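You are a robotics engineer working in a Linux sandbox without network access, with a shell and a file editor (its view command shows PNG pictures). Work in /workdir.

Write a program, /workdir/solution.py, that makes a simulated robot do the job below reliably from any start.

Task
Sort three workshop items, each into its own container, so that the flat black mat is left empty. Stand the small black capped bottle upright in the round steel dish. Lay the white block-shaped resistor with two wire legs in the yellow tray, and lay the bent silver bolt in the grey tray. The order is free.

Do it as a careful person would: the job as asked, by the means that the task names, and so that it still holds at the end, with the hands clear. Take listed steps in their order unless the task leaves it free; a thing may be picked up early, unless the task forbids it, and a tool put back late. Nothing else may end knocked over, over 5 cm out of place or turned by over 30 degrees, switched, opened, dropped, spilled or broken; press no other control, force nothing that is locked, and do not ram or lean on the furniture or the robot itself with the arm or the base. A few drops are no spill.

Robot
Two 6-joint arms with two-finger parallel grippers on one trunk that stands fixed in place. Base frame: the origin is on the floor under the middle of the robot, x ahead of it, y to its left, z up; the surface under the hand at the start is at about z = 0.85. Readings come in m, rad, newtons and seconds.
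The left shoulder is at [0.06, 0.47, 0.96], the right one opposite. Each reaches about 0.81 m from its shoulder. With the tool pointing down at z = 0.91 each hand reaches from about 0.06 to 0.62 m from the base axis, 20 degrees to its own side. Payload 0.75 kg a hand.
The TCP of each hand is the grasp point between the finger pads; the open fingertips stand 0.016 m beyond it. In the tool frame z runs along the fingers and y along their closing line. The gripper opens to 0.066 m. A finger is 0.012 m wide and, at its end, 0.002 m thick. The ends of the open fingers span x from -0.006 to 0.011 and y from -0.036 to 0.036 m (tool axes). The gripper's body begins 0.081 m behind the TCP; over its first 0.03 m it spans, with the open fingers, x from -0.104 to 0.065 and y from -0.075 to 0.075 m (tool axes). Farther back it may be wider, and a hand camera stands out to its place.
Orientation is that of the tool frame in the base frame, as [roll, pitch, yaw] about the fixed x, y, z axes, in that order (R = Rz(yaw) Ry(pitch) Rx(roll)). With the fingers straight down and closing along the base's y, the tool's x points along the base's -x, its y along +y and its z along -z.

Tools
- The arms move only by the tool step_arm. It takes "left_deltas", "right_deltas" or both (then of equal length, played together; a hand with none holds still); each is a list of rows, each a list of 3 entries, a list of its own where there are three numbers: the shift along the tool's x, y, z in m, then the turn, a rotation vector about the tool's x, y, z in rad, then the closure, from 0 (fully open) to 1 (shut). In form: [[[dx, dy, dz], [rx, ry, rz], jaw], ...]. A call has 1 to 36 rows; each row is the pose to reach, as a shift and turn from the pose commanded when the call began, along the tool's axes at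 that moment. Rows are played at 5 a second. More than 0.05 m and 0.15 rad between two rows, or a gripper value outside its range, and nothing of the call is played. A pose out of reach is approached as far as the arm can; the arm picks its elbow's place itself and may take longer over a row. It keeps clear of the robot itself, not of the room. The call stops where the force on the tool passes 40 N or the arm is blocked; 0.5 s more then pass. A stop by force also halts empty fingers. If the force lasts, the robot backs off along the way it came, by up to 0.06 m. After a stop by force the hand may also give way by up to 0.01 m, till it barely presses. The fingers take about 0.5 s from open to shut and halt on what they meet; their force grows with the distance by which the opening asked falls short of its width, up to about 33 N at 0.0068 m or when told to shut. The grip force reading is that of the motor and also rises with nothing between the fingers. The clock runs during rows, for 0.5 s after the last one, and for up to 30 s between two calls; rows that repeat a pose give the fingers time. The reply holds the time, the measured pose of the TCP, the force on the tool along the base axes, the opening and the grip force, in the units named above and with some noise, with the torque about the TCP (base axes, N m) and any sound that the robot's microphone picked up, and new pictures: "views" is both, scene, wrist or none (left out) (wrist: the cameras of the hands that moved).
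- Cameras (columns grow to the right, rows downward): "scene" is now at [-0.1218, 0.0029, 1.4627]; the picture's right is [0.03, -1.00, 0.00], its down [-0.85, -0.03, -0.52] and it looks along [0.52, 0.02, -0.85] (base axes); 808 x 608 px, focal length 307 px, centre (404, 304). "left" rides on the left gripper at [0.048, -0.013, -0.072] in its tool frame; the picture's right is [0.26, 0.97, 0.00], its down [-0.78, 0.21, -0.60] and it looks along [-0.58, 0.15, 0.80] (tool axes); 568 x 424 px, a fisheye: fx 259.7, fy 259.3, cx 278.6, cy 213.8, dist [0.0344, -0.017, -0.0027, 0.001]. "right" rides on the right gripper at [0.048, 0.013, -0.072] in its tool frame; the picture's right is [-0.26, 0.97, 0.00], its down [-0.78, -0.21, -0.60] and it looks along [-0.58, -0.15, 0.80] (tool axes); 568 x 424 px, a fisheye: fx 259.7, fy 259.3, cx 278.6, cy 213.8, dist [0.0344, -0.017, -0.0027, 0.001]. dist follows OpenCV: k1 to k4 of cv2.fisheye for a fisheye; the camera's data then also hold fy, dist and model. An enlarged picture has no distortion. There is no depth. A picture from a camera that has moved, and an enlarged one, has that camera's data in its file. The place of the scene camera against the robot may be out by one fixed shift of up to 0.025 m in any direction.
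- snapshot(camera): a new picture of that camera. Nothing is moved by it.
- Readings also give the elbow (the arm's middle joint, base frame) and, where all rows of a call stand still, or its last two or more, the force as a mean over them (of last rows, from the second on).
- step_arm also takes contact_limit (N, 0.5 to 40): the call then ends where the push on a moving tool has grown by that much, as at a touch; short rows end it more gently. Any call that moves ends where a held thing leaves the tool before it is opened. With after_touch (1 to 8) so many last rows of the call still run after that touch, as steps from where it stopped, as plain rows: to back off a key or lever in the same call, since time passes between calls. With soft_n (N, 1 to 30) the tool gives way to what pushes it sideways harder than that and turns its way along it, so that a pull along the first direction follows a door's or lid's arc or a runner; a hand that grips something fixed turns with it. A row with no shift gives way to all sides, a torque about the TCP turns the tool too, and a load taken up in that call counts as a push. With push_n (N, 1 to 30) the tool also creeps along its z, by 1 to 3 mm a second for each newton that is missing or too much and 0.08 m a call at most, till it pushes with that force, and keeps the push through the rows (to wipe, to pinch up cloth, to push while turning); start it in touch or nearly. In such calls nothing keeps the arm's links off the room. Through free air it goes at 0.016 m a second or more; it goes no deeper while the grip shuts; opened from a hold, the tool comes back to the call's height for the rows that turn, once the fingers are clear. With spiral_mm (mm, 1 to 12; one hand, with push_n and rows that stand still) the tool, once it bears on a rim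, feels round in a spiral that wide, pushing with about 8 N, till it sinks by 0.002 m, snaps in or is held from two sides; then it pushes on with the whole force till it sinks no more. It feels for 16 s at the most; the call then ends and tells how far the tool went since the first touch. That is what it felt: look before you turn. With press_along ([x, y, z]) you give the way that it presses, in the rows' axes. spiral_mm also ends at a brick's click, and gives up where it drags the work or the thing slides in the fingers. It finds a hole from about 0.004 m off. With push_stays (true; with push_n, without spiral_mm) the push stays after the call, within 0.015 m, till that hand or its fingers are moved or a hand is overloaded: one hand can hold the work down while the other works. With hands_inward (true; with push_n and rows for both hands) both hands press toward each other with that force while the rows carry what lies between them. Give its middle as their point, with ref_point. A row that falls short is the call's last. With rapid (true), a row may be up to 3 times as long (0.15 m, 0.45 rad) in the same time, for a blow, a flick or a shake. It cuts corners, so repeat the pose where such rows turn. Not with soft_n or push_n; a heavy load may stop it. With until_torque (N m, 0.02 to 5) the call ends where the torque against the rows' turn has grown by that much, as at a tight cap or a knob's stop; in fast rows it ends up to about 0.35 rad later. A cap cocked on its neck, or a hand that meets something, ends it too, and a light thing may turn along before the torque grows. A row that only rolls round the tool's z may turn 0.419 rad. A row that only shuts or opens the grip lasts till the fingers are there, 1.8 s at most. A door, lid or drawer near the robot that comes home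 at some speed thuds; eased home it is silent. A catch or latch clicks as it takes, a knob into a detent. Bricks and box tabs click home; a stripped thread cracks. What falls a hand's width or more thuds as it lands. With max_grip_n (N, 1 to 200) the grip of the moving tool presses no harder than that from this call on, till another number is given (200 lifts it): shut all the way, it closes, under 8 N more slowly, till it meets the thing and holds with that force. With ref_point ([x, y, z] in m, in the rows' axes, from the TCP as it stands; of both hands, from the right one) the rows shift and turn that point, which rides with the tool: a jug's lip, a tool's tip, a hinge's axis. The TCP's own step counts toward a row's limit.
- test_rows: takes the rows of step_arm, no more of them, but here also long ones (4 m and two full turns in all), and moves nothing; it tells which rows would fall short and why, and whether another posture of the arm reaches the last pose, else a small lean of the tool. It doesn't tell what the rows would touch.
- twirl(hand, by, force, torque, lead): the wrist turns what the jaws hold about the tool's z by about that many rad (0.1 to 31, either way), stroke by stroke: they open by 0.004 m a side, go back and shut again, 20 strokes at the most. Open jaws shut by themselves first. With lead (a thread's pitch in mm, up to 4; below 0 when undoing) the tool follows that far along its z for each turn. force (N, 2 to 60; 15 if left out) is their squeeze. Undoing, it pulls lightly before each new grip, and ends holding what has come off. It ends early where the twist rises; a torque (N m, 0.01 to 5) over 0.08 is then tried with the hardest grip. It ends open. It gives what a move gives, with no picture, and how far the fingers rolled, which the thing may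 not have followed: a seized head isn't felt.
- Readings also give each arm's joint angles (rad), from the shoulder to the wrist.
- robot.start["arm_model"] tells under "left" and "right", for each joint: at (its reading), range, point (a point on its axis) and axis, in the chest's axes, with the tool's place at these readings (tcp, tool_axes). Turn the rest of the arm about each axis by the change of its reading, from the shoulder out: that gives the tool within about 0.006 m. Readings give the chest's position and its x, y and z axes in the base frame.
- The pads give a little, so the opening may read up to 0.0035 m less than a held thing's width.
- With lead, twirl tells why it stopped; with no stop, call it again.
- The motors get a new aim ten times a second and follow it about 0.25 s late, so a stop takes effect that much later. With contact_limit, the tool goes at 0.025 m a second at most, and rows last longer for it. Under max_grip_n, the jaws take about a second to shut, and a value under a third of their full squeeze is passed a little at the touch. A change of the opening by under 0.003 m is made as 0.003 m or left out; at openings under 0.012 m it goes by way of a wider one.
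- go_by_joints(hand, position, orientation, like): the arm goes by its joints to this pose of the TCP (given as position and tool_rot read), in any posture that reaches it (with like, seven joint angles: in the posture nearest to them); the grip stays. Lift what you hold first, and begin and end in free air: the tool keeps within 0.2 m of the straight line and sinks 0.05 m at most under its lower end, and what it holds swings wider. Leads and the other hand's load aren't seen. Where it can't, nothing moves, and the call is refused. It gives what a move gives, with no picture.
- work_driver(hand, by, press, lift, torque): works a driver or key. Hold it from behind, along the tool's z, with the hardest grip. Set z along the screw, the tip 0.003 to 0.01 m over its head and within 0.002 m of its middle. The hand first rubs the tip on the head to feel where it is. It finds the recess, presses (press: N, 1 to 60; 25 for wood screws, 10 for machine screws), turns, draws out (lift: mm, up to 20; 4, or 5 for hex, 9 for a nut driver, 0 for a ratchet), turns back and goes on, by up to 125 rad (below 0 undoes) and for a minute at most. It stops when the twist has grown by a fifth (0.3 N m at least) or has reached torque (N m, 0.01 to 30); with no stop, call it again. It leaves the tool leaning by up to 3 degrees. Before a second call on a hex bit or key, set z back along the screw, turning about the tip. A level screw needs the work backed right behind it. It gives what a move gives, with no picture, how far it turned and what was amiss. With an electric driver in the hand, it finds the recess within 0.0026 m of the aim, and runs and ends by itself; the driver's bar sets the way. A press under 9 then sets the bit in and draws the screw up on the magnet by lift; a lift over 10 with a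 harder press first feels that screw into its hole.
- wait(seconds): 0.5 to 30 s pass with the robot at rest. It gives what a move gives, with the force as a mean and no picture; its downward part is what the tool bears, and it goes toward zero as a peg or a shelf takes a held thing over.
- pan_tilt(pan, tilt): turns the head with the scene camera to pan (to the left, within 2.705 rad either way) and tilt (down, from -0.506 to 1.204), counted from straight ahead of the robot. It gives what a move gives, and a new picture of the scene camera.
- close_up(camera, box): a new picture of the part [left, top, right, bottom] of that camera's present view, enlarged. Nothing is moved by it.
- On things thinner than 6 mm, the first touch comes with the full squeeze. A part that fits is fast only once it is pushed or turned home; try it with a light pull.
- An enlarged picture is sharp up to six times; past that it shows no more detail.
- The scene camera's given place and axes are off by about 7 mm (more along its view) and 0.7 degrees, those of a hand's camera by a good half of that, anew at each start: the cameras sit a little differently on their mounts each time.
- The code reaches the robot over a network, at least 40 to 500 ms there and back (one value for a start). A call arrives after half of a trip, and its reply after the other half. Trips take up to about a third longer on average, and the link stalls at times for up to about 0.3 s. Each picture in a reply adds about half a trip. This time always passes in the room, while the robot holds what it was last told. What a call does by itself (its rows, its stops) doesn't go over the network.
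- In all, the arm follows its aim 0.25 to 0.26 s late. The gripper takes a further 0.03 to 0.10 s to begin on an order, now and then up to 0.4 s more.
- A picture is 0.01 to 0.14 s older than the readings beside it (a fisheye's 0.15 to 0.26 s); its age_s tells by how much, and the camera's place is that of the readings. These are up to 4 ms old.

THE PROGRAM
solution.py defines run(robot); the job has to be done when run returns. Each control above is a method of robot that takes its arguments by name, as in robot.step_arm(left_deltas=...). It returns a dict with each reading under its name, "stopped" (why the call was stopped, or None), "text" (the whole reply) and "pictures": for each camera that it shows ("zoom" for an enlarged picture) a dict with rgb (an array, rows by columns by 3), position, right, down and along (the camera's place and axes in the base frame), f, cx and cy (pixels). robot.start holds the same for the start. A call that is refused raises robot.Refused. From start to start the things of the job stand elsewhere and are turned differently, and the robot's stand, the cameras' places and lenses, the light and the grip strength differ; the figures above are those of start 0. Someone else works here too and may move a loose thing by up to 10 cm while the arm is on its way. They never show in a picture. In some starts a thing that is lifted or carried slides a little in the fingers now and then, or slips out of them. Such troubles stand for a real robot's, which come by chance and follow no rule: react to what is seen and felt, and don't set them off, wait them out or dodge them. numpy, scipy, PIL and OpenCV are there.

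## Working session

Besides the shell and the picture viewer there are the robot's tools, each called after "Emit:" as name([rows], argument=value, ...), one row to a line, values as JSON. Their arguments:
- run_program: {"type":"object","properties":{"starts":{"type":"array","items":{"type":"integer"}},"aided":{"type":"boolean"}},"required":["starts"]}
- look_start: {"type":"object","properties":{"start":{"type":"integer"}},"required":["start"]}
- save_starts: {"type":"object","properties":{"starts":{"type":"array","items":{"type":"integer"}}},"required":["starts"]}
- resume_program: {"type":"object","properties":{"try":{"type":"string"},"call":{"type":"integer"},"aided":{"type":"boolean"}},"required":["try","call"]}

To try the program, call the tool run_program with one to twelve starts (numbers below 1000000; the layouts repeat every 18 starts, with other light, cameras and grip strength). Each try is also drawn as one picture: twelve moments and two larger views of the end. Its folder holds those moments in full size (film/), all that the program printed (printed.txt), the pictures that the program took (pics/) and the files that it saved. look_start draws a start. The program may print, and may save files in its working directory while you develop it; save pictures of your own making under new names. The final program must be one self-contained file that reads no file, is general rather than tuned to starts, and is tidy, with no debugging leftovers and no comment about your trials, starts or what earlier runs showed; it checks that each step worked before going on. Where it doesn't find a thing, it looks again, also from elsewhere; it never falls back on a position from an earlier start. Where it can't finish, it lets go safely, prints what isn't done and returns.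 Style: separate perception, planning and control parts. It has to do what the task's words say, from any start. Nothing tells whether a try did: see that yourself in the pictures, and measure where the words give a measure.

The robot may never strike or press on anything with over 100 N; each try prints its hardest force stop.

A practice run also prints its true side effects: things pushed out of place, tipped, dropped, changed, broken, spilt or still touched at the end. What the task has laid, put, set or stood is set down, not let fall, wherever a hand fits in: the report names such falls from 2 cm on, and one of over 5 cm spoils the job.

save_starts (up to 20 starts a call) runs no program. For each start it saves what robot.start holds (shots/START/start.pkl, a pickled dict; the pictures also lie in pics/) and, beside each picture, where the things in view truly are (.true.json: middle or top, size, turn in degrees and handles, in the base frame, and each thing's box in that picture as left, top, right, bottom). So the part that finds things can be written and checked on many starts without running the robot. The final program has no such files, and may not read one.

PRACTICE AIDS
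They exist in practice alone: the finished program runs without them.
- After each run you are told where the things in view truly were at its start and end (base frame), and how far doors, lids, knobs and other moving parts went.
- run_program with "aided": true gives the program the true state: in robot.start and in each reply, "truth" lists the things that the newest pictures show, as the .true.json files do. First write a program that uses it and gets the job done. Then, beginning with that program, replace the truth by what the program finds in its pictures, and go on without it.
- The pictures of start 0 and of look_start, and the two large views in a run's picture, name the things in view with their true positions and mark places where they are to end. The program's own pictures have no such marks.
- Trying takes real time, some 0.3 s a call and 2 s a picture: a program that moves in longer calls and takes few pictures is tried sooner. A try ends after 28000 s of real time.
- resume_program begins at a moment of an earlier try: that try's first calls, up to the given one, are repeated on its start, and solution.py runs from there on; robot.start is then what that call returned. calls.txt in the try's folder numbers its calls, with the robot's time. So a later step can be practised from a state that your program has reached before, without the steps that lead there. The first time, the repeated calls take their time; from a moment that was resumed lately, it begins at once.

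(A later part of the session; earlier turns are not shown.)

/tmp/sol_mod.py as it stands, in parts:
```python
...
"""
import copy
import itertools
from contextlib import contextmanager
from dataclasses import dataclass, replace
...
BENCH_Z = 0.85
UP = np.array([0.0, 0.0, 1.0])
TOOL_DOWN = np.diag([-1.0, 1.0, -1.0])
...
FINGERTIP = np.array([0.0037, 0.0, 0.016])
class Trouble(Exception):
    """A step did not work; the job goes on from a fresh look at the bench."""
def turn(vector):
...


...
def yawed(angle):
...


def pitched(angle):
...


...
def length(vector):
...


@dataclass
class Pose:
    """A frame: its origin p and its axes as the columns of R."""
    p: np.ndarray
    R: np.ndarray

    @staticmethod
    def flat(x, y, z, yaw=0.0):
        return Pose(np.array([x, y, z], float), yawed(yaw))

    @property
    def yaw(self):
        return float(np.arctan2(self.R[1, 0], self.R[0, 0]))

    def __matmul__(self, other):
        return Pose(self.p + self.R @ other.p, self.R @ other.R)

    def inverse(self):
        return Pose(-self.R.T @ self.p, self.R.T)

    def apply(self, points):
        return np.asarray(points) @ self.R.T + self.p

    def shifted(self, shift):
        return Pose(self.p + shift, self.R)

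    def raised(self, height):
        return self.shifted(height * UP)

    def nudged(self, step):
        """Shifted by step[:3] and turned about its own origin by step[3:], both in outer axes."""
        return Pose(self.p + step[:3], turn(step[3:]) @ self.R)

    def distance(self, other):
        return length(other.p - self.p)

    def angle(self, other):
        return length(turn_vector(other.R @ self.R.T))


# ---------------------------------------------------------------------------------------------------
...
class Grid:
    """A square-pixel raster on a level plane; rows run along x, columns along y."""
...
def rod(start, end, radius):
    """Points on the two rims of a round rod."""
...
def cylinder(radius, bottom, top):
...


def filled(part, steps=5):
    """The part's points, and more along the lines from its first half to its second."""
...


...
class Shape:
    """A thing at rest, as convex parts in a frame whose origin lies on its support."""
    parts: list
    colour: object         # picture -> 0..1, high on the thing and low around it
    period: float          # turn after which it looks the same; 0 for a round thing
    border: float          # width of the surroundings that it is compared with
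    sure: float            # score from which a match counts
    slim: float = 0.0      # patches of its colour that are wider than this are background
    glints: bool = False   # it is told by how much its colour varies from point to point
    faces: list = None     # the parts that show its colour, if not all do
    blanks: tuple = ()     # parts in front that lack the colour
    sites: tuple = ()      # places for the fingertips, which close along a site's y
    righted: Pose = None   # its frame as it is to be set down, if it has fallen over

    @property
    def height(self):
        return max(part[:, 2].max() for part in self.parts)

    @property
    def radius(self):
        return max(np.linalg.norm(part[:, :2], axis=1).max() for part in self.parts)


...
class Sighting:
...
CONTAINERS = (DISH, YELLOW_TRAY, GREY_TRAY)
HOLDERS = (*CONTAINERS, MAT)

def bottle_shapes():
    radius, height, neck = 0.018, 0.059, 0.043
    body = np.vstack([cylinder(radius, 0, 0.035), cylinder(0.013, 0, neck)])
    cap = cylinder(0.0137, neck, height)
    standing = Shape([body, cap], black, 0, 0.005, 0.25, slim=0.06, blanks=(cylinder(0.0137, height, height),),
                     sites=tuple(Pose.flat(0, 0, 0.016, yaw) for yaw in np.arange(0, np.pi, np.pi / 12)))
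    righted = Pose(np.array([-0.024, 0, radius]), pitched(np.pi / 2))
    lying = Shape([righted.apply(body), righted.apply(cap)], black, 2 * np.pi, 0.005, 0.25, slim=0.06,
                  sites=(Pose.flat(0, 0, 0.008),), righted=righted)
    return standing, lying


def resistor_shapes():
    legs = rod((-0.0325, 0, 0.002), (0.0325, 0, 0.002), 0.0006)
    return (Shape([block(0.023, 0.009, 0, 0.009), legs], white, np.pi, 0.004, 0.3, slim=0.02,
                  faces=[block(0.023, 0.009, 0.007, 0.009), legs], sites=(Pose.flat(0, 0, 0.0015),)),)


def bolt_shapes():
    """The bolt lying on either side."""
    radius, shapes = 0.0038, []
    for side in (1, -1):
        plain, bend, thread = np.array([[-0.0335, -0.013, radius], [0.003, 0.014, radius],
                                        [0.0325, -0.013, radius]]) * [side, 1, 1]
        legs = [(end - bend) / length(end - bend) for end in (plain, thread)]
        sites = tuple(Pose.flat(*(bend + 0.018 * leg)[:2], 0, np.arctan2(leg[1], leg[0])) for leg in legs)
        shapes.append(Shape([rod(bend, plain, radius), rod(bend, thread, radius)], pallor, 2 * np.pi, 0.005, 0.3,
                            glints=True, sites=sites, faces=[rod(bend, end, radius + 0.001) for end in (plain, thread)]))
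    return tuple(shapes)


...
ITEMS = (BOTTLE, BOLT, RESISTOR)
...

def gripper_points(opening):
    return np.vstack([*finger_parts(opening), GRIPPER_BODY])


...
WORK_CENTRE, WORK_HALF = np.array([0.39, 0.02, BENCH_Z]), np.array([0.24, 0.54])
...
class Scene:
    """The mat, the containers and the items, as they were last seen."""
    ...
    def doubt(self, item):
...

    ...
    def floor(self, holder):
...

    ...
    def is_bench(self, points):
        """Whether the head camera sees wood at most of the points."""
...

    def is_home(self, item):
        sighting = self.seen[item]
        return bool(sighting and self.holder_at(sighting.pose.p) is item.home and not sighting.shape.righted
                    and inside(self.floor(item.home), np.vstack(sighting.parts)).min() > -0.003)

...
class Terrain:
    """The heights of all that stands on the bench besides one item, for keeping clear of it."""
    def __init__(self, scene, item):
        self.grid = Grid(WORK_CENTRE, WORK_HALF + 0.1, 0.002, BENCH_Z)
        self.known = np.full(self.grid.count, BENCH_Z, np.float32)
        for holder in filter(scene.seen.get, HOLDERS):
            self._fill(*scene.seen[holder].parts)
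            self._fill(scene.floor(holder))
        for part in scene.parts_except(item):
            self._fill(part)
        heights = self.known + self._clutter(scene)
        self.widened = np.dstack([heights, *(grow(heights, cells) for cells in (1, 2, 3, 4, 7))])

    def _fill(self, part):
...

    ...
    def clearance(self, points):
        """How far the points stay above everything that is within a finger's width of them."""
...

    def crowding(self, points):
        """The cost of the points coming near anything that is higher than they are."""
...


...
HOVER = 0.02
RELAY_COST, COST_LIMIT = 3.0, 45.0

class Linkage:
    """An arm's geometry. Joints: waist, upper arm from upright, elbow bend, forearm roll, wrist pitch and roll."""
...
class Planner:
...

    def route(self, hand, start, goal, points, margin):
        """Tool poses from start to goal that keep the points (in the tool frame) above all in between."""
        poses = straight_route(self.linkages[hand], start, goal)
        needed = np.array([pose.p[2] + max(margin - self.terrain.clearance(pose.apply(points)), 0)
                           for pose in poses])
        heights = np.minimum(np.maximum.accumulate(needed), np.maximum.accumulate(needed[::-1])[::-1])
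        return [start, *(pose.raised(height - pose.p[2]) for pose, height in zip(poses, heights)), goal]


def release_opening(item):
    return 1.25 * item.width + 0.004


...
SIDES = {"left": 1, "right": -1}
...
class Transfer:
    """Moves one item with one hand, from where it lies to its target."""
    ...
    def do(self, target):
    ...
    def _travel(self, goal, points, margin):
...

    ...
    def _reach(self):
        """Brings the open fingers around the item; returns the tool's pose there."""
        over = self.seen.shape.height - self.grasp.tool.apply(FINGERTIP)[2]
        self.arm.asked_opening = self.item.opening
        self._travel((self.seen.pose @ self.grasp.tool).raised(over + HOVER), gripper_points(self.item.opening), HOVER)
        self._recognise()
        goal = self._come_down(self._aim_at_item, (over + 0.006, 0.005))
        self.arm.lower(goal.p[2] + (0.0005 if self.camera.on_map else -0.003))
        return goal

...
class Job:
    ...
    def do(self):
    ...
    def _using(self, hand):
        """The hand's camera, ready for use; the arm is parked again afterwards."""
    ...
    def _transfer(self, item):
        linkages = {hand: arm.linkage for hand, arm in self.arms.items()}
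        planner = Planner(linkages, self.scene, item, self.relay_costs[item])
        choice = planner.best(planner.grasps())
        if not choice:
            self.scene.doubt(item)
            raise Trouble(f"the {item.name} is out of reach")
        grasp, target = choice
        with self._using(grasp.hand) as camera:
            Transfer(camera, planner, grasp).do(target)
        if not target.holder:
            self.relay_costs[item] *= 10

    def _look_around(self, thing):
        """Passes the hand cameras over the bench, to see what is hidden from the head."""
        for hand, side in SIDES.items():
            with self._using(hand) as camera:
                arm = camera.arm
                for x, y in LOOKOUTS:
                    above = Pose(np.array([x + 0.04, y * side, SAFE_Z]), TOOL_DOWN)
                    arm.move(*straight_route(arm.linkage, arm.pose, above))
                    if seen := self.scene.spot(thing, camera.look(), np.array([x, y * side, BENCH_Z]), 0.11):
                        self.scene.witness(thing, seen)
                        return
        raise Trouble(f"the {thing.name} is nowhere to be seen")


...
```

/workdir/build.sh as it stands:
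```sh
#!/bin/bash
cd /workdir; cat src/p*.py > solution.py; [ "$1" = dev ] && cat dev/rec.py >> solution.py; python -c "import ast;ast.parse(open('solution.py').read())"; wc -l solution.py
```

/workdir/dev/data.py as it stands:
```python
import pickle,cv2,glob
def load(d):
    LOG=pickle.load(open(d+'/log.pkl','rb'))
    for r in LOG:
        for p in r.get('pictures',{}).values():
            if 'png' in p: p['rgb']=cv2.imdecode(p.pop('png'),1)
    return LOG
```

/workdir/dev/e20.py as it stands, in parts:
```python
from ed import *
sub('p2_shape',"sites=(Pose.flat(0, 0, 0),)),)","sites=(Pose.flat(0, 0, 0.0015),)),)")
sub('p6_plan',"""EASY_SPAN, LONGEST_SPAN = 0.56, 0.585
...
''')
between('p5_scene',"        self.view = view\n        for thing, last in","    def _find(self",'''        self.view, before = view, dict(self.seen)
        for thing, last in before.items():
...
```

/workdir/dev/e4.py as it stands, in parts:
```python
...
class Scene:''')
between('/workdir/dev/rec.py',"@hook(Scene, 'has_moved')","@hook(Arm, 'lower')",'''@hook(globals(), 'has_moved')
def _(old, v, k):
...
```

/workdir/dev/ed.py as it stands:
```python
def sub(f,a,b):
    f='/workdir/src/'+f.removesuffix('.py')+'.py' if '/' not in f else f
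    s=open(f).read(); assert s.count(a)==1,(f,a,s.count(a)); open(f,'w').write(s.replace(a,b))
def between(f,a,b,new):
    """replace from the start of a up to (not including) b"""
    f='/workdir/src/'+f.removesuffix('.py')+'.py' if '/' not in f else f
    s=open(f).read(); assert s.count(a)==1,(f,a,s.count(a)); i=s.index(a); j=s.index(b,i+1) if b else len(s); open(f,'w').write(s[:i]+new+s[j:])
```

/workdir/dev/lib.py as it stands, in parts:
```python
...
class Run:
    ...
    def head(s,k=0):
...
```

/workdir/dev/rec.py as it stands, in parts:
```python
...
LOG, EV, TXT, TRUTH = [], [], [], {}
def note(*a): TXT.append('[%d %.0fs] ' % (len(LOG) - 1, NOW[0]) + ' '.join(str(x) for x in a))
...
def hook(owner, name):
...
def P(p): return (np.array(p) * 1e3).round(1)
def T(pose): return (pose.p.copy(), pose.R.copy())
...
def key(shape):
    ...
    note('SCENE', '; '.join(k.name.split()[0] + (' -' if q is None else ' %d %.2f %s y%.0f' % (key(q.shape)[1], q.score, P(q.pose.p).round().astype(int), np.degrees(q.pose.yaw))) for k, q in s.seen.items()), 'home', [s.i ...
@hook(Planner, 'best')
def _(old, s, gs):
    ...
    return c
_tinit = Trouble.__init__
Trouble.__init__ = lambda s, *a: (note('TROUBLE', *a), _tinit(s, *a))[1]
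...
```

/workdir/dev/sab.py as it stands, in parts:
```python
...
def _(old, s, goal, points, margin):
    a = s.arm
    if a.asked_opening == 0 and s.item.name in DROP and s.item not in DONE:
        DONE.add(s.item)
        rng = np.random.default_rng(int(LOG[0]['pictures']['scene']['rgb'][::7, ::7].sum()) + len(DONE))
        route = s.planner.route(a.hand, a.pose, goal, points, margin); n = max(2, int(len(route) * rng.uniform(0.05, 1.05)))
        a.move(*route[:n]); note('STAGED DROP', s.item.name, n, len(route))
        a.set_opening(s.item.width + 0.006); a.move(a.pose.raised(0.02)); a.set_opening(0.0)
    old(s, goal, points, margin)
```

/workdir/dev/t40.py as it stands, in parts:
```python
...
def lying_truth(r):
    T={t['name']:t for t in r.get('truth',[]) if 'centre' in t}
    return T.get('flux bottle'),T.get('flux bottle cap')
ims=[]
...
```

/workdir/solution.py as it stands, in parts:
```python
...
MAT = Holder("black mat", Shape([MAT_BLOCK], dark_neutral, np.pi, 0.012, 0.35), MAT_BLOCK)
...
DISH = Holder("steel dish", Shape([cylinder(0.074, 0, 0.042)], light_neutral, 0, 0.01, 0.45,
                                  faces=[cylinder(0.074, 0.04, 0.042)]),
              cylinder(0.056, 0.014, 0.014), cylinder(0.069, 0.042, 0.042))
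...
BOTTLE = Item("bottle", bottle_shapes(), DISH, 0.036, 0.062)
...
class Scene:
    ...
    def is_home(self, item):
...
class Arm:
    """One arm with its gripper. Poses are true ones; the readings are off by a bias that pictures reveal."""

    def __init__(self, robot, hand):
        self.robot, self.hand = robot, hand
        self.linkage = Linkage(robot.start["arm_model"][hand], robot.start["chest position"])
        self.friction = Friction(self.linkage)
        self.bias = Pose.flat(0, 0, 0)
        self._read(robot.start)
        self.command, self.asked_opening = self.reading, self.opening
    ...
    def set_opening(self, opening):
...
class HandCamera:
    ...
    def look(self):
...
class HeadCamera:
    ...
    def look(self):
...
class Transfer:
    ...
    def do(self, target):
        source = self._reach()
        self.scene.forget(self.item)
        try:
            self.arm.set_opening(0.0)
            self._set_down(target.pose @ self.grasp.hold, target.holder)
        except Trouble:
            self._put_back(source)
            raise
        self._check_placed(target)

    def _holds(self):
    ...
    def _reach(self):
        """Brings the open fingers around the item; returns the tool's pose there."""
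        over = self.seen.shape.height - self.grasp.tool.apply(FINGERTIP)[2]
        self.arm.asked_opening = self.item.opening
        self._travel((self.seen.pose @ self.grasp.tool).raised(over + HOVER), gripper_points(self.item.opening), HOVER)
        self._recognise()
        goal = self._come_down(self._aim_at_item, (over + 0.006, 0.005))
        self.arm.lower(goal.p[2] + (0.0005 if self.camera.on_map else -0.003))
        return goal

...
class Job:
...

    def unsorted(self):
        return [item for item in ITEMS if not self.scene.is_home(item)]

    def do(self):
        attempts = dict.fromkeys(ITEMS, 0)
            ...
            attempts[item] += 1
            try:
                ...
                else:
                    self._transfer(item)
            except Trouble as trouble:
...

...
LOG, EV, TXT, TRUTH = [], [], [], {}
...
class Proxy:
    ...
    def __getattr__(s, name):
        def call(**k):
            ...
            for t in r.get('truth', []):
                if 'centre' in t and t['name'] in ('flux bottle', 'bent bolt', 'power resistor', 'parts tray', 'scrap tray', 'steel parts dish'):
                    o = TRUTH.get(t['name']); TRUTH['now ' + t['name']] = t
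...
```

View /tmp/a.png

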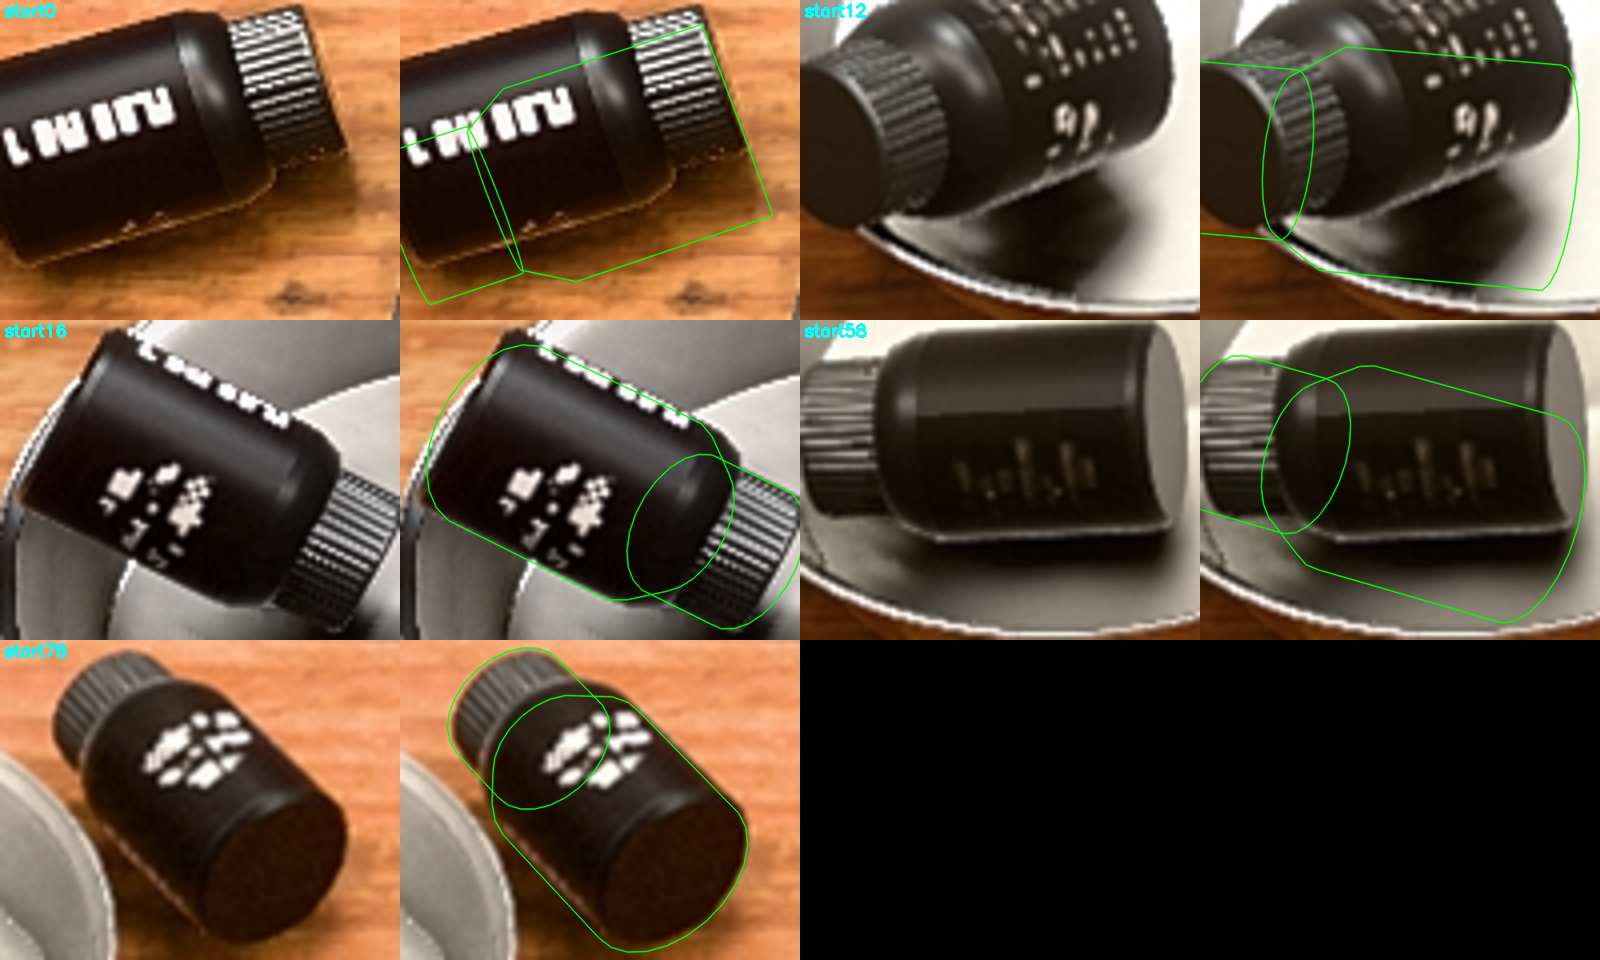

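```bash
cd /workdir; rm -rf src_v2; cp -r src src_v2; cd dev; cat > e22.py <<'EOF'
from ed import *
sub('p0_head','@dataclass\nclass Pose:','@dataclass(frozen=True, eq=False)\nclass Pose:')
between('p2_shape',"    sites: tuple = ()      # places","    @property\n    def height",'''    sites: tuple = ()      # places for the fingers, which close along a site's y
    bite: float = 0.0      # how far the fingertips go past a site
    cant: float = 0.0      # how far the line between the fingers may well be out of level
    proper: Pose = Pose.flat(0, 0, 0)    # where the frame of the proper shape has got to, if the thing has fallen

    @property
    def fallen(self):
        return self.proper.R[2, 2] < 0.99

''')
between('p2_shape',"def bottle_shapes():","def resistor_shapes",'''def bottle_shapes():
    """The bottle standing, lying flat, and leaning on something with its cap or its foot up."""
    radius, height, neck = 0.018, 0.059, 0.043
    body = np.vstack([cylinder(radius, 0, 0.035), cylinder(0.013, 0, neck)])
    cap = cylinder(0.0137, neck, height)
    shapes = [Shape([body, cap], black, 0, 0.005, 0.25, slim=0.06, blanks=(cylinder(0.0137, height, height),),
                    sites=tuple(Pose.flat(0, 0, 0.018, yaw) for yaw in np.arange(0, np.pi, np.pi / 12)))]
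    for tilt in np.radians([90, 62, 118]):
        axes = pitched(tilt)
        proper = Pose(np.array([-axes[0, 2] * height / 2, 0, -np.min(np.vstack([body, cap]) @ axes[2])]), axes)
        shapes.append(Shape([proper.apply(body), proper.apply(cap)], black, 2 * np.pi, 0.005, 0.25, slim=0.06,
                            sites=tuple(proper @ Pose(up * UP, pitched(-np.pi / 2)) for up in (0.022, 0.029)),
                            bite=0.011, cant=0.22, proper=proper))
    return tuple(shapes)


''')
sub('p2_shape',"sites=(Pose.flat(0, 0, 0.0015),)),)","sites=(Pose.flat(0, 0, 0.0015),), cant=0.11),)")
sub('p2_shape',"""                            glints=True, sites=sites, faces=[rod(bend, end, radius + 0.001) for end in (plain, thread)]))""",
"""                            glints=True, faces=[rod(bend, end, radius + 0.001) for end in (plain, thread)],
                            sites=sites, cant=0.11))""")
sub('p5_scene',"not sighting.shape.righted","not sighting.shape.fallen")
sub('p5_scene',"""            self._fill(scene.floor(holder))
""","""            for level in np.linspace(holder.mouth, holder.floor, 5) if holder in CONTAINERS else ():
                self._fill(scene.seen[holder].pose.apply(level))
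""")
sub('p6_plan',"RELAY_COST, COST_LIMIT = 3.0, 45.0","RELAY_COST, COST_LIMIT = 2.5, 45.0")
between('p6_plan',"@dataclass\nclass Grasp:","    @property\n    def slack",'''@dataclass
class Grasp:
    hand: str
    item: Item
    seen: Sighting
    tool: Pose             # in the frame of the thing as it is seen
    opening: float         # of the fingers as they come down around it
    shape: Shape           # of the thing once it has been set down
    cost: float

    @property
    def hold(self):
        """The tool in the frame of that shape."""
        return self.shape.proper @ self.seen.shape.proper.inverse() @ self.tool

''')
between('p6_plan',"@dataclass\nclass Target:","    def route(self",'''@dataclass
class Target:
    holder: Holder         # None for a stop on the bench, from where the thing is taken in another grasp
    shape: Shape
    pose: Pose
    cost: float


@dataclass
class Move:
    grasp: Grasp
    target: Target
    cost: float


class Planner:
    """Chooses how to move one item, weighing reach, lean of the tool and room for the fingers."""

    def __init__(self, linkages, scene, item):
        self.linkages, self.scene, self.item = linkages, scene, item
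        self.terrain = Terrain(scene, item)

    def next_move(self, relay_cost):
        """The move to the item's container or, if two moves cost less, to a stop on the way; or None."""
        seen = self.scene.seen[self.item]
        outcomes = self._outcomes(seen.shape)
        grasps, homes = self._grasps(seen), self._home_targets(outcomes[0])
        best = self._cheapest(grasps, homes, COST_LIMIT)
        limit = best.cost if best else COST_LIMIT
        for pose in self._stops(outcomes[-1]) if limit > relay_cost else ():
            first = self._cheapest(grasps, [Target(None, outcomes[-1], pose, relay_cost)], limit)
            second = first and self._cheapest(self._grasps(Sighting(outcomes[-1], pose, 0.0)), homes,
                                              limit - first.cost)
            if second:
                best, limit = first, first.cost + second.cost
        return best

    def _outcomes(self, shape):
        """The shapes in which the item can be set down: a fallen one is stood up or laid flat."""
        return self.item.shapes[:2] if shape.fallen else (shape,)

    def _cheapest(self, grasps, targets, limit):
        best = None
        for grasp, target in itertools.product(grasps, targets):
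            if grasp.shape is target.shape and grasp.cost + target.cost < limit:
                rise = (target.holder.depth if target.holder else 0) + grasp.headroom
                cost = grasp.cost + target.cost + self._tool_cost(grasp.hand, target.pose @ grasp.hold,
                                                                  release_opening(self.item), rise)
                if cost < limit:
                    best, limit = Move(grasp, target, cost), cost
        return best

    def _tool_cost(self, hand, tool, opening, rise):
        strain = sum(self.linkages[hand].strain(tool.raised(height)) for height in (0, rise)) / 2
        if strain == np.inf:
            return strain
        lean = np.arccos(np.clip(-tool.R[2, 2], -1, 1))
        return strain + (lean / 0.6) ** 2 + self.terrain.crowding(tool.apply(gripper_points(opening)))

    def _grasps(self, seen):
        """All grasps within reach, the cheapest first."""
        grasps = []
        for (tool, opening, cost), hand in itertools.product(holds(self.item, seen.shape), self.linkages):
            cost += self._tool_cost(hand, seen.pose @ tool, opening, seen.shape.height + HOVER - lowest(tool, opening))
            if cost < COST_LIMIT:
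                grasps += [Grasp(hand, self.item, seen, tool, opening, shape, cost)
                           for shape in self._outcomes(seen.shape)]
        return sorted(grasps, key=lambda grasp: grasp.cost)

    def _home_targets(self, shape):
        """Places in the item's container, near its middle and along its length."""
        holder = self.item.home
        middle = self.scene.seen[holder].pose.raised(holder.floor_z - BENCH_Z)
        if not shape.period:
            return [Target(holder, shape, Pose.flat(*middle.p, yaw), 0.0) for yaw in np.arange(24) * np.pi / 12]
        targets, shifts = [], np.arange(-3, 4) * 0.003
        for flip in (0, np.pi):
            options = []
            for x, y, yaw in itertools.product(shifts, shifts, np.arange(-2, 3) * 0.1):
                pose = middle @ Pose.flat(x, y, 0, flip + yaw)
                cost = (x * x + y * y) / 0.012 ** 2 + (yaw / 0.3) ** 2 + self.terrain.crowding(pose.apply(shape.points))
                options.append(Target(holder, shape, pose, cost))
            targets += sorted(options, key=lambda target: target.cost)[:16]
        return targets

    def _stops(self, shape):
        """Poses on a few free spots of the bench, handy for the arms nearest to the item and to its container."""
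        ends = [self.scene.seen[thing].pose.p for thing in (self.item, self.item.home)]
        shoulders = [min((linkage.shoulder for linkage in self.linkages.values()), key=lambda at: length(at - end))
                     for end in ends]
        room = np.vstack([cylinder(share * (shape.radius + 0.005), 0, 0) for share in np.linspace(0, 1, 6)])

        def awkwardness(place):
            return sum((length((place - shoulder)[:2]) - 0.45) ** 2 + 0.05 * length(place - end) ** 2
                       for shoulder, end in zip(shoulders, ends))

        spots = []
        for place in sorted(Grid(WORK_CENTRE, WORK_HALF - 0.05, 0.01, BENCH_Z).points().reshape(-1, 3), key=awkwardness):
            if (len(spots) < 3 and all(length(place - spot) > 0.05 for spot in spots)
                    and self.terrain.clearance(place + room) > -0.005 and self.scene.is_bench(place + room)):
                spots.append(place)
        return [Pose.flat(*spot, yaw) for spot in spots for yaw in np.arange(12) * np.pi / 6]

''')
sub('p6_plan','''def release_opening(item):''','''def lowest(tool, opening):
    """The height of the fingers' lowest point."""
    return tool.apply(gripper_points(opening))[:, 2].min()


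@functools.cache
def holds(item, shape):
    """The ways of taking a thing: the tool in its frame, the opening and the cost."""
    found = []
    openings = ((item.opening, 0.0), ((item.opening + item.width) / 2, 1.5))
    cants = (0, -0.8, 0.8, -1.6, 1.6) if shape.cant else (0,)
    for site, flip, cant, pitch, (opening, cost) in itertools.product(
            shape.sites, (0, np.pi), cants, np.radians(np.arange(-60, 61, 6)), openings):
        axes = site.R @ yawed(flip) @ turn([cant * shape.cant, pitch * 0, 0]) @ pitched(pitch) @ TOOL_DOWN
        tool = Pose(site.p - axes @ (FINGERTIP - shape.bite * UP), axes)
        tool = tool.raised(max(min(site.p[2], 0.003) - lowest(tool, opening), 0))
        x, y, _ = (tool.inverse().apply(shape.points) - FINGERTIP).T
        hidden = np.mean((x < 0) & (np.abs(y) > item.width))
        found.append((tool, opening, cost + cant ** 2 + 2 * hidden))
    return found


def release_opening(item):'''.replace('pitch * 0','0'))
sub('p0_head',"import copy\n","import copy\nimport functools\n")
sub('p2_shape','''    @property
    def height(self):''','''    @functools.cached_property
    def points(self):
        return np.vstack([filled(part) for part in self.parts])

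    @functools.cached_property
    def height(self):''')
sub('p2_shape',"def gripper_points(opening):","@functools.cache\ndef gripper_points(opening):")
sub('p6_plan',"    @property\n    def hold(self)","    @functools.cached_property\n    def hold(self)")
sub('p8_task',"""        self.arm.asked_opening = self.item.opening
        self._travel((self.seen.pose @ self.grasp.tool).raised(over + HOVER), gripper_points(self.item.opening), HOVER)""",
"""        self.arm.asked_opening = self.grasp.opening
        self._travel((self.seen.pose @ self.grasp.tool).raised(over + HOVER), gripper_points(self.grasp.opening), HOVER)""")
between('p8_task',"        planner = Planner(linkages","    def _look_around",'''        planner = Planner(linkages, self.scene, item)
        move = planner.next_move(self.relay_costs[item])
        if not move:
            self.scene.doubt(item)
            raise Trouble(f"the {item.name} is out of reach")
        with self._using(move.grasp.hand) as camera:
            Transfer(camera, planner, move.grasp).do(move.target)
        if not move.target.holder:
            self.relay_costs[item] *= 3

''')
between('/workdir/dev/rec.py',"@hook(Planner, 'best')","_tinit =",'''@hook(Planner, 'next_move')
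def _(old, s, rc):
    t0 = time.process_time(); c = old(s, rc)
    if c:
        g, t = c.grasp, c.target; tool = g.seen.pose @ g.tool
        note('PLAN', s.item.name, g.hand, 'cost %.2f %.2f' % (g.cost, c.cost - g.cost), 'lean %.0f roll %.0f' % (np.degrees(np.arccos(min(1, -tool.R[2, 2]))), np.degrees(np.arcsin(tool.R[2, 1]))), t.holder and t.holder.name, P(t.pose.p), 'y%.0f' % np.degrees(t.pose.yaw), 'op', g.opening, 'shapes', key(g.seen.shape)[1], key(g.shape)[1], 'cpu %.1f' % (time.process_time() - t0))
        EV.append(('plan', len(LOG) - 1, key(g.shape), g.hand, T(g.hold), T(t.pose)))
    return c
''')
EOF
python e22.py && cd .. && ./build.sh dev && cd dev && cat > t33.py <<'EOF'
from lib import *
import sys
def scene_of(R,k=0):
    v=R.head(k); S=Scene.__new__(Scene); S.view=v; S.first=R.head(0); S.seen={t:R.seen(t.name,k) for t in (*HOLDERS,*ITEMS)}; S.witnessed={}; S.doubts=[]
    return S
def links(R): return {h:Linkage(R.LOG[0]['arm_model'][h],R.LOG[0]['chest position']) for h in SIDES}
def chain(L,S,it):
    rc=RELAY_COST; out=[]
    for n in range(3):
        t0=time.time(); P=Planner(L,S,it); c=P.next_move(rc)
        if not c: out.append('none'); break
        g,t=c.grasp,c.target; tool=g.seen.pose@g.tool
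        out.append('%s %s %.1f+%.1f l%.0f r%.0f%s %s%s'%(it.name[:4],g.hand[0],g.cost,c.cost-g.cost,np.degrees(np.arccos(min(1,-tool.R[2,2]))),np.degrees(np.arcsin(tool.R[2,1])),'' if g.opening==it.opening else ' NARROW','' if t.holder else 'RELAY %s y%.0f'%(t.pose.p[:2],np.degrees(t.pose.yaw)),' %.0fs'%(time.time()-t0) if time.time()-t0>2 else ''))
        S.seen[it]=Sighting(g.shape,t.pose,1)
        if t.holder: break
        rc*=3
    return out
if __name__=='__main__':
  for st in sys.argv[1:]:
    R=Run(st); S=scene_of(R); L=links(R)
    print(st,' | '.join(x for it in ITEMS for x in chain(L,S,it)),flush=True)
EOF
time python t33.py 58 59 60 61 62 63 64 65 66 67 68 69 52 53 54 55 56 57
```

```text
1670 solution.py
58 bott l 1.0+0.8 l30 r0  | bolt r 0.2+0.0 l6 r0  | resi r 0.2+0.8 l6 r0 
59 bott l 0.0+0.0 l0 r0  | bolt l 0.1+0.4 l12 r0  | resi l 1.4+1.8 l30 r-5 
60 bott l 1.5+1.1 l36 r0  | bolt r 0.7+0.0 l5 r5  | resi r 0.1+0.8 l6 r0 
61 bott l 0.0+0.0 l0 r0  | bolt l 0.0+0.0 l0 r0  | resi l 0.1+1.1 l12 r0 
62 bott l 0.0+0.0 l0 r0  | bolt l 0.0+0.3 l6 r0  | resi l 0.0+2.5 l0 r0 RELAY [0.23 0.  ] y90 6s | resi r 0.0+0.4 l6 r0 
63 bott l 0.1+0.1 l12 r0  | bolt r 0.5+0.1 l12 r0  | resi l 0.0+2.7 l6 r0 RELAY [ 0.29 -0.05] y120 3s | resi r 0.0+1.0 l0 r0 
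64 bott l 0.3+0.3 l18 r0  | bolt r 0.0+0.0 l0 r0  | resi r 0.0+1.1 l0 r0 
65 bott l 0.7+0.3 l18 r0  | bolt r 0.0+0.0 l0 r0  | resi r 0.0+0.8 l0 r0 
66 bott l 0.3+0.3 l18 r0  | bolt r 0.0+0.0 l0 r0  | resi r 0.0+0.5 l0 r0 
67 bott l 0.3+0.3 l18 r0  | bolt r 0.8+0.0 l6 r0  | resi r 0.3+0.9 l18 r0 
68 bott l 0.9+0.5 l24 r0  | bolt r 1.3+0.3 l18 r0  | resi r 0.1+0.6 l12 r0 
69 bott l 1.1+0.8 l30 r0  | bolt r 0.8+0.0 l6 r0  | resi r 0.1+0.9 l12 r0 
52 bott l 0.8+0.8 l30 r0  | bolt r 0.1+0.0 l0 r0  | resi r 0.2+0.6 l6 r0 
53 bott l 0.3+0.3 l18 r0  | bolt r 0.0+0.0 l0 r0  | resi r 0.0+0.5 l0 r0 
54 bott l 0.0+0.0 l0 r0  | bolt l 1.1+0.3 l18 r0  | resi l 1.2+1.7 l24 r5  6s
55 bott l 0.2+0.1 l12 r0  | bolt r 0.1+0.0 l0 r0  | resi r 0.0+0.6 l0 r0 
56 bott l 0.9+0.5 l24 r0  | bolt r 0.0+0.0 l0 r0  | resi r 0.2+0.6 l0 r0 
57 bott l 0.0+0.0 l6 r0  | bolt r 0.8+0.5 l24 r0  | resi r 2.2+1.7 l36 r-5  2s
real	0m53.824s
user	0m55.475s
sys	0m0.981s
```

```bash
cd /workdir/dev; cat > gather.py <<'EOF'

# ---- development: topple the bottle on purpose, to practise the recovery ----
ATTEMPTS = 30
LEFT, OFF, NOWB = [ROUNDS], [], {}
def true_bottle():
    for r in LOG[::-1]:
        T_ = {t['name']: t for t in r.get('truth', []) if 'centre' in t}
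        if 'flux bottle' in T_:
            b = T_['flux bottle']; c = np.array(b['centre']) + OFF[0]; tilt = np.radians(b['tilt'])
            cap = T_.get('flux bottle cap'); yaw = np.radians(b['yaw']) + np.pi / 2
            if cap: d = np.subtract(cap['centre'], b['centre']); NOWB['yaw'] = np.arctan2(d[1], d[0])
            yaw = NOWB.get('yaw', yaw)
            axis = yawed(yaw) @ pitched(tilt) @ UP
            return c + 0.0015 * axis, axis, yaw, tilt
def true_sighting():
    c, axis, yaw, tilt = true_bottle()
    shape = min(BOTTLE.shapes, key=lambda s: abs(np.arccos(s.proper.R[2, 2]) - tilt))
    return Sighting(shape, Pose.flat(*(c - UP * shape.proper.apply([0, 0, 0.0295])[2]), yaw if shape.period else 0), 0.6)
@hook(Scene, 'update')
def _(old, s, v):
    old(s, v)
    if not OFF:
        t = TRUTH['now flux bottle']; OFF.append((s.seen[BOTTLE].pose.p - t['centre']) * [1, 1, 0])
    q = true_sighting(); note('TRUE', key(q.shape)[1], P(q.pose.p), 'y%.0f' % np.degrees(q.pose.yaw), 'tilt %.0f' % np.degrees(true_bottle()[3]))
    EV.append(('true', len(LOG) - 1, *true_bottle()))
    if USE_TRUTH: s.seen[BOTTLE] = q
@hook(HandCamera, 'look')
def _(old, s):
    v = old(s)
    if OFF and s.arm.asked_opening: EV.append(('true', len(LOG) - 1, *true_bottle()))
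    return v
if USE_TRUTH:
    @hook(Transfer, '_recognise')
    def _(old, s): s.camera.look()
    @hook(Transfer, '_aim_at_item')
    def _(old, s): s.camera.look(); return s.seen.pose @ s.grasp.tool
@hook(Job, 'unsorted')
def _(old, s): return [BOTTLE] if LEFT[0] or not s.scene.is_home(BOTTLE) else []
@hook(Job, '_transfer')
def _(old, s, item):
    if not s.scene.seen[item].shape.fallen: s.relay_costs[item] = RELAY_COST
    old(s, item)
@hook(Transfer, '_set_down')
def _(old, s, goal, container=None):
    a = s.arm
    if LEFT[0] and container and not s.seen.shape.fallen and s._holds():
        LEFT[0] -= 1
        rng = np.random.default_rng(int(LOG[0]['pictures']['scene']['rgb'][::7, ::7].sum()) + LEFT[0])
        kind = rng.choice(KINDS); dish, mat = s.scene.seen[DISH].pose.p, s.scene.seen[MAT].pose.p
        pts = np.vstack([gripper_points(0.036), *s.load])
        for _ in range(3000):
            place = {'dish': dish + np.r_[rng.uniform(-0.045, 0.045, 2), 0], 'mat': mat + [rng.uniform(0, 0.05), rng.uniform(0, 0.05), 0],
                     'way': mat + [0.04, 0.03, 0] + rng.uniform(0.2, 0.7) * (dish - mat) + np.r_[rng.uniform(-0.05, 0.05, 2), 0]}[kind]
            g = Pose(place, yawed(rng.uniform(0, 6.3)) @ pitched(rng.uniform(0.85, 1.3)) @ yawed(rng.uniform(0, 6.3))) @ Pose.flat(0, 0, -0.028) @ s.grasp.hold
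            g = g.raised(0.006 - s.planner.terrain.clearance(g.apply(pts)))
            if a.linkage.strain(g) < 0.6 and abs(g.R[2, 1]) < 0.25 and g.R[2, 2] < -0.5: break
        s._travel(g, pts, 0.005); note('STAGED DROP', kind)
        a.set_opening(0.06); a.move(a.pose.raised(0.04)); a.set_opening(0.0)
    old(s, goal, container)
EOF
cd ..; ./build.sh dev; (echo "ROUNDS, USE_TRUTH, KINDS = 3, True, ['dish', 'dish', 'mat', 'way', 'way']"; cat dev/gather.py) >> solution.py
```

```text
1670 solution.py
```

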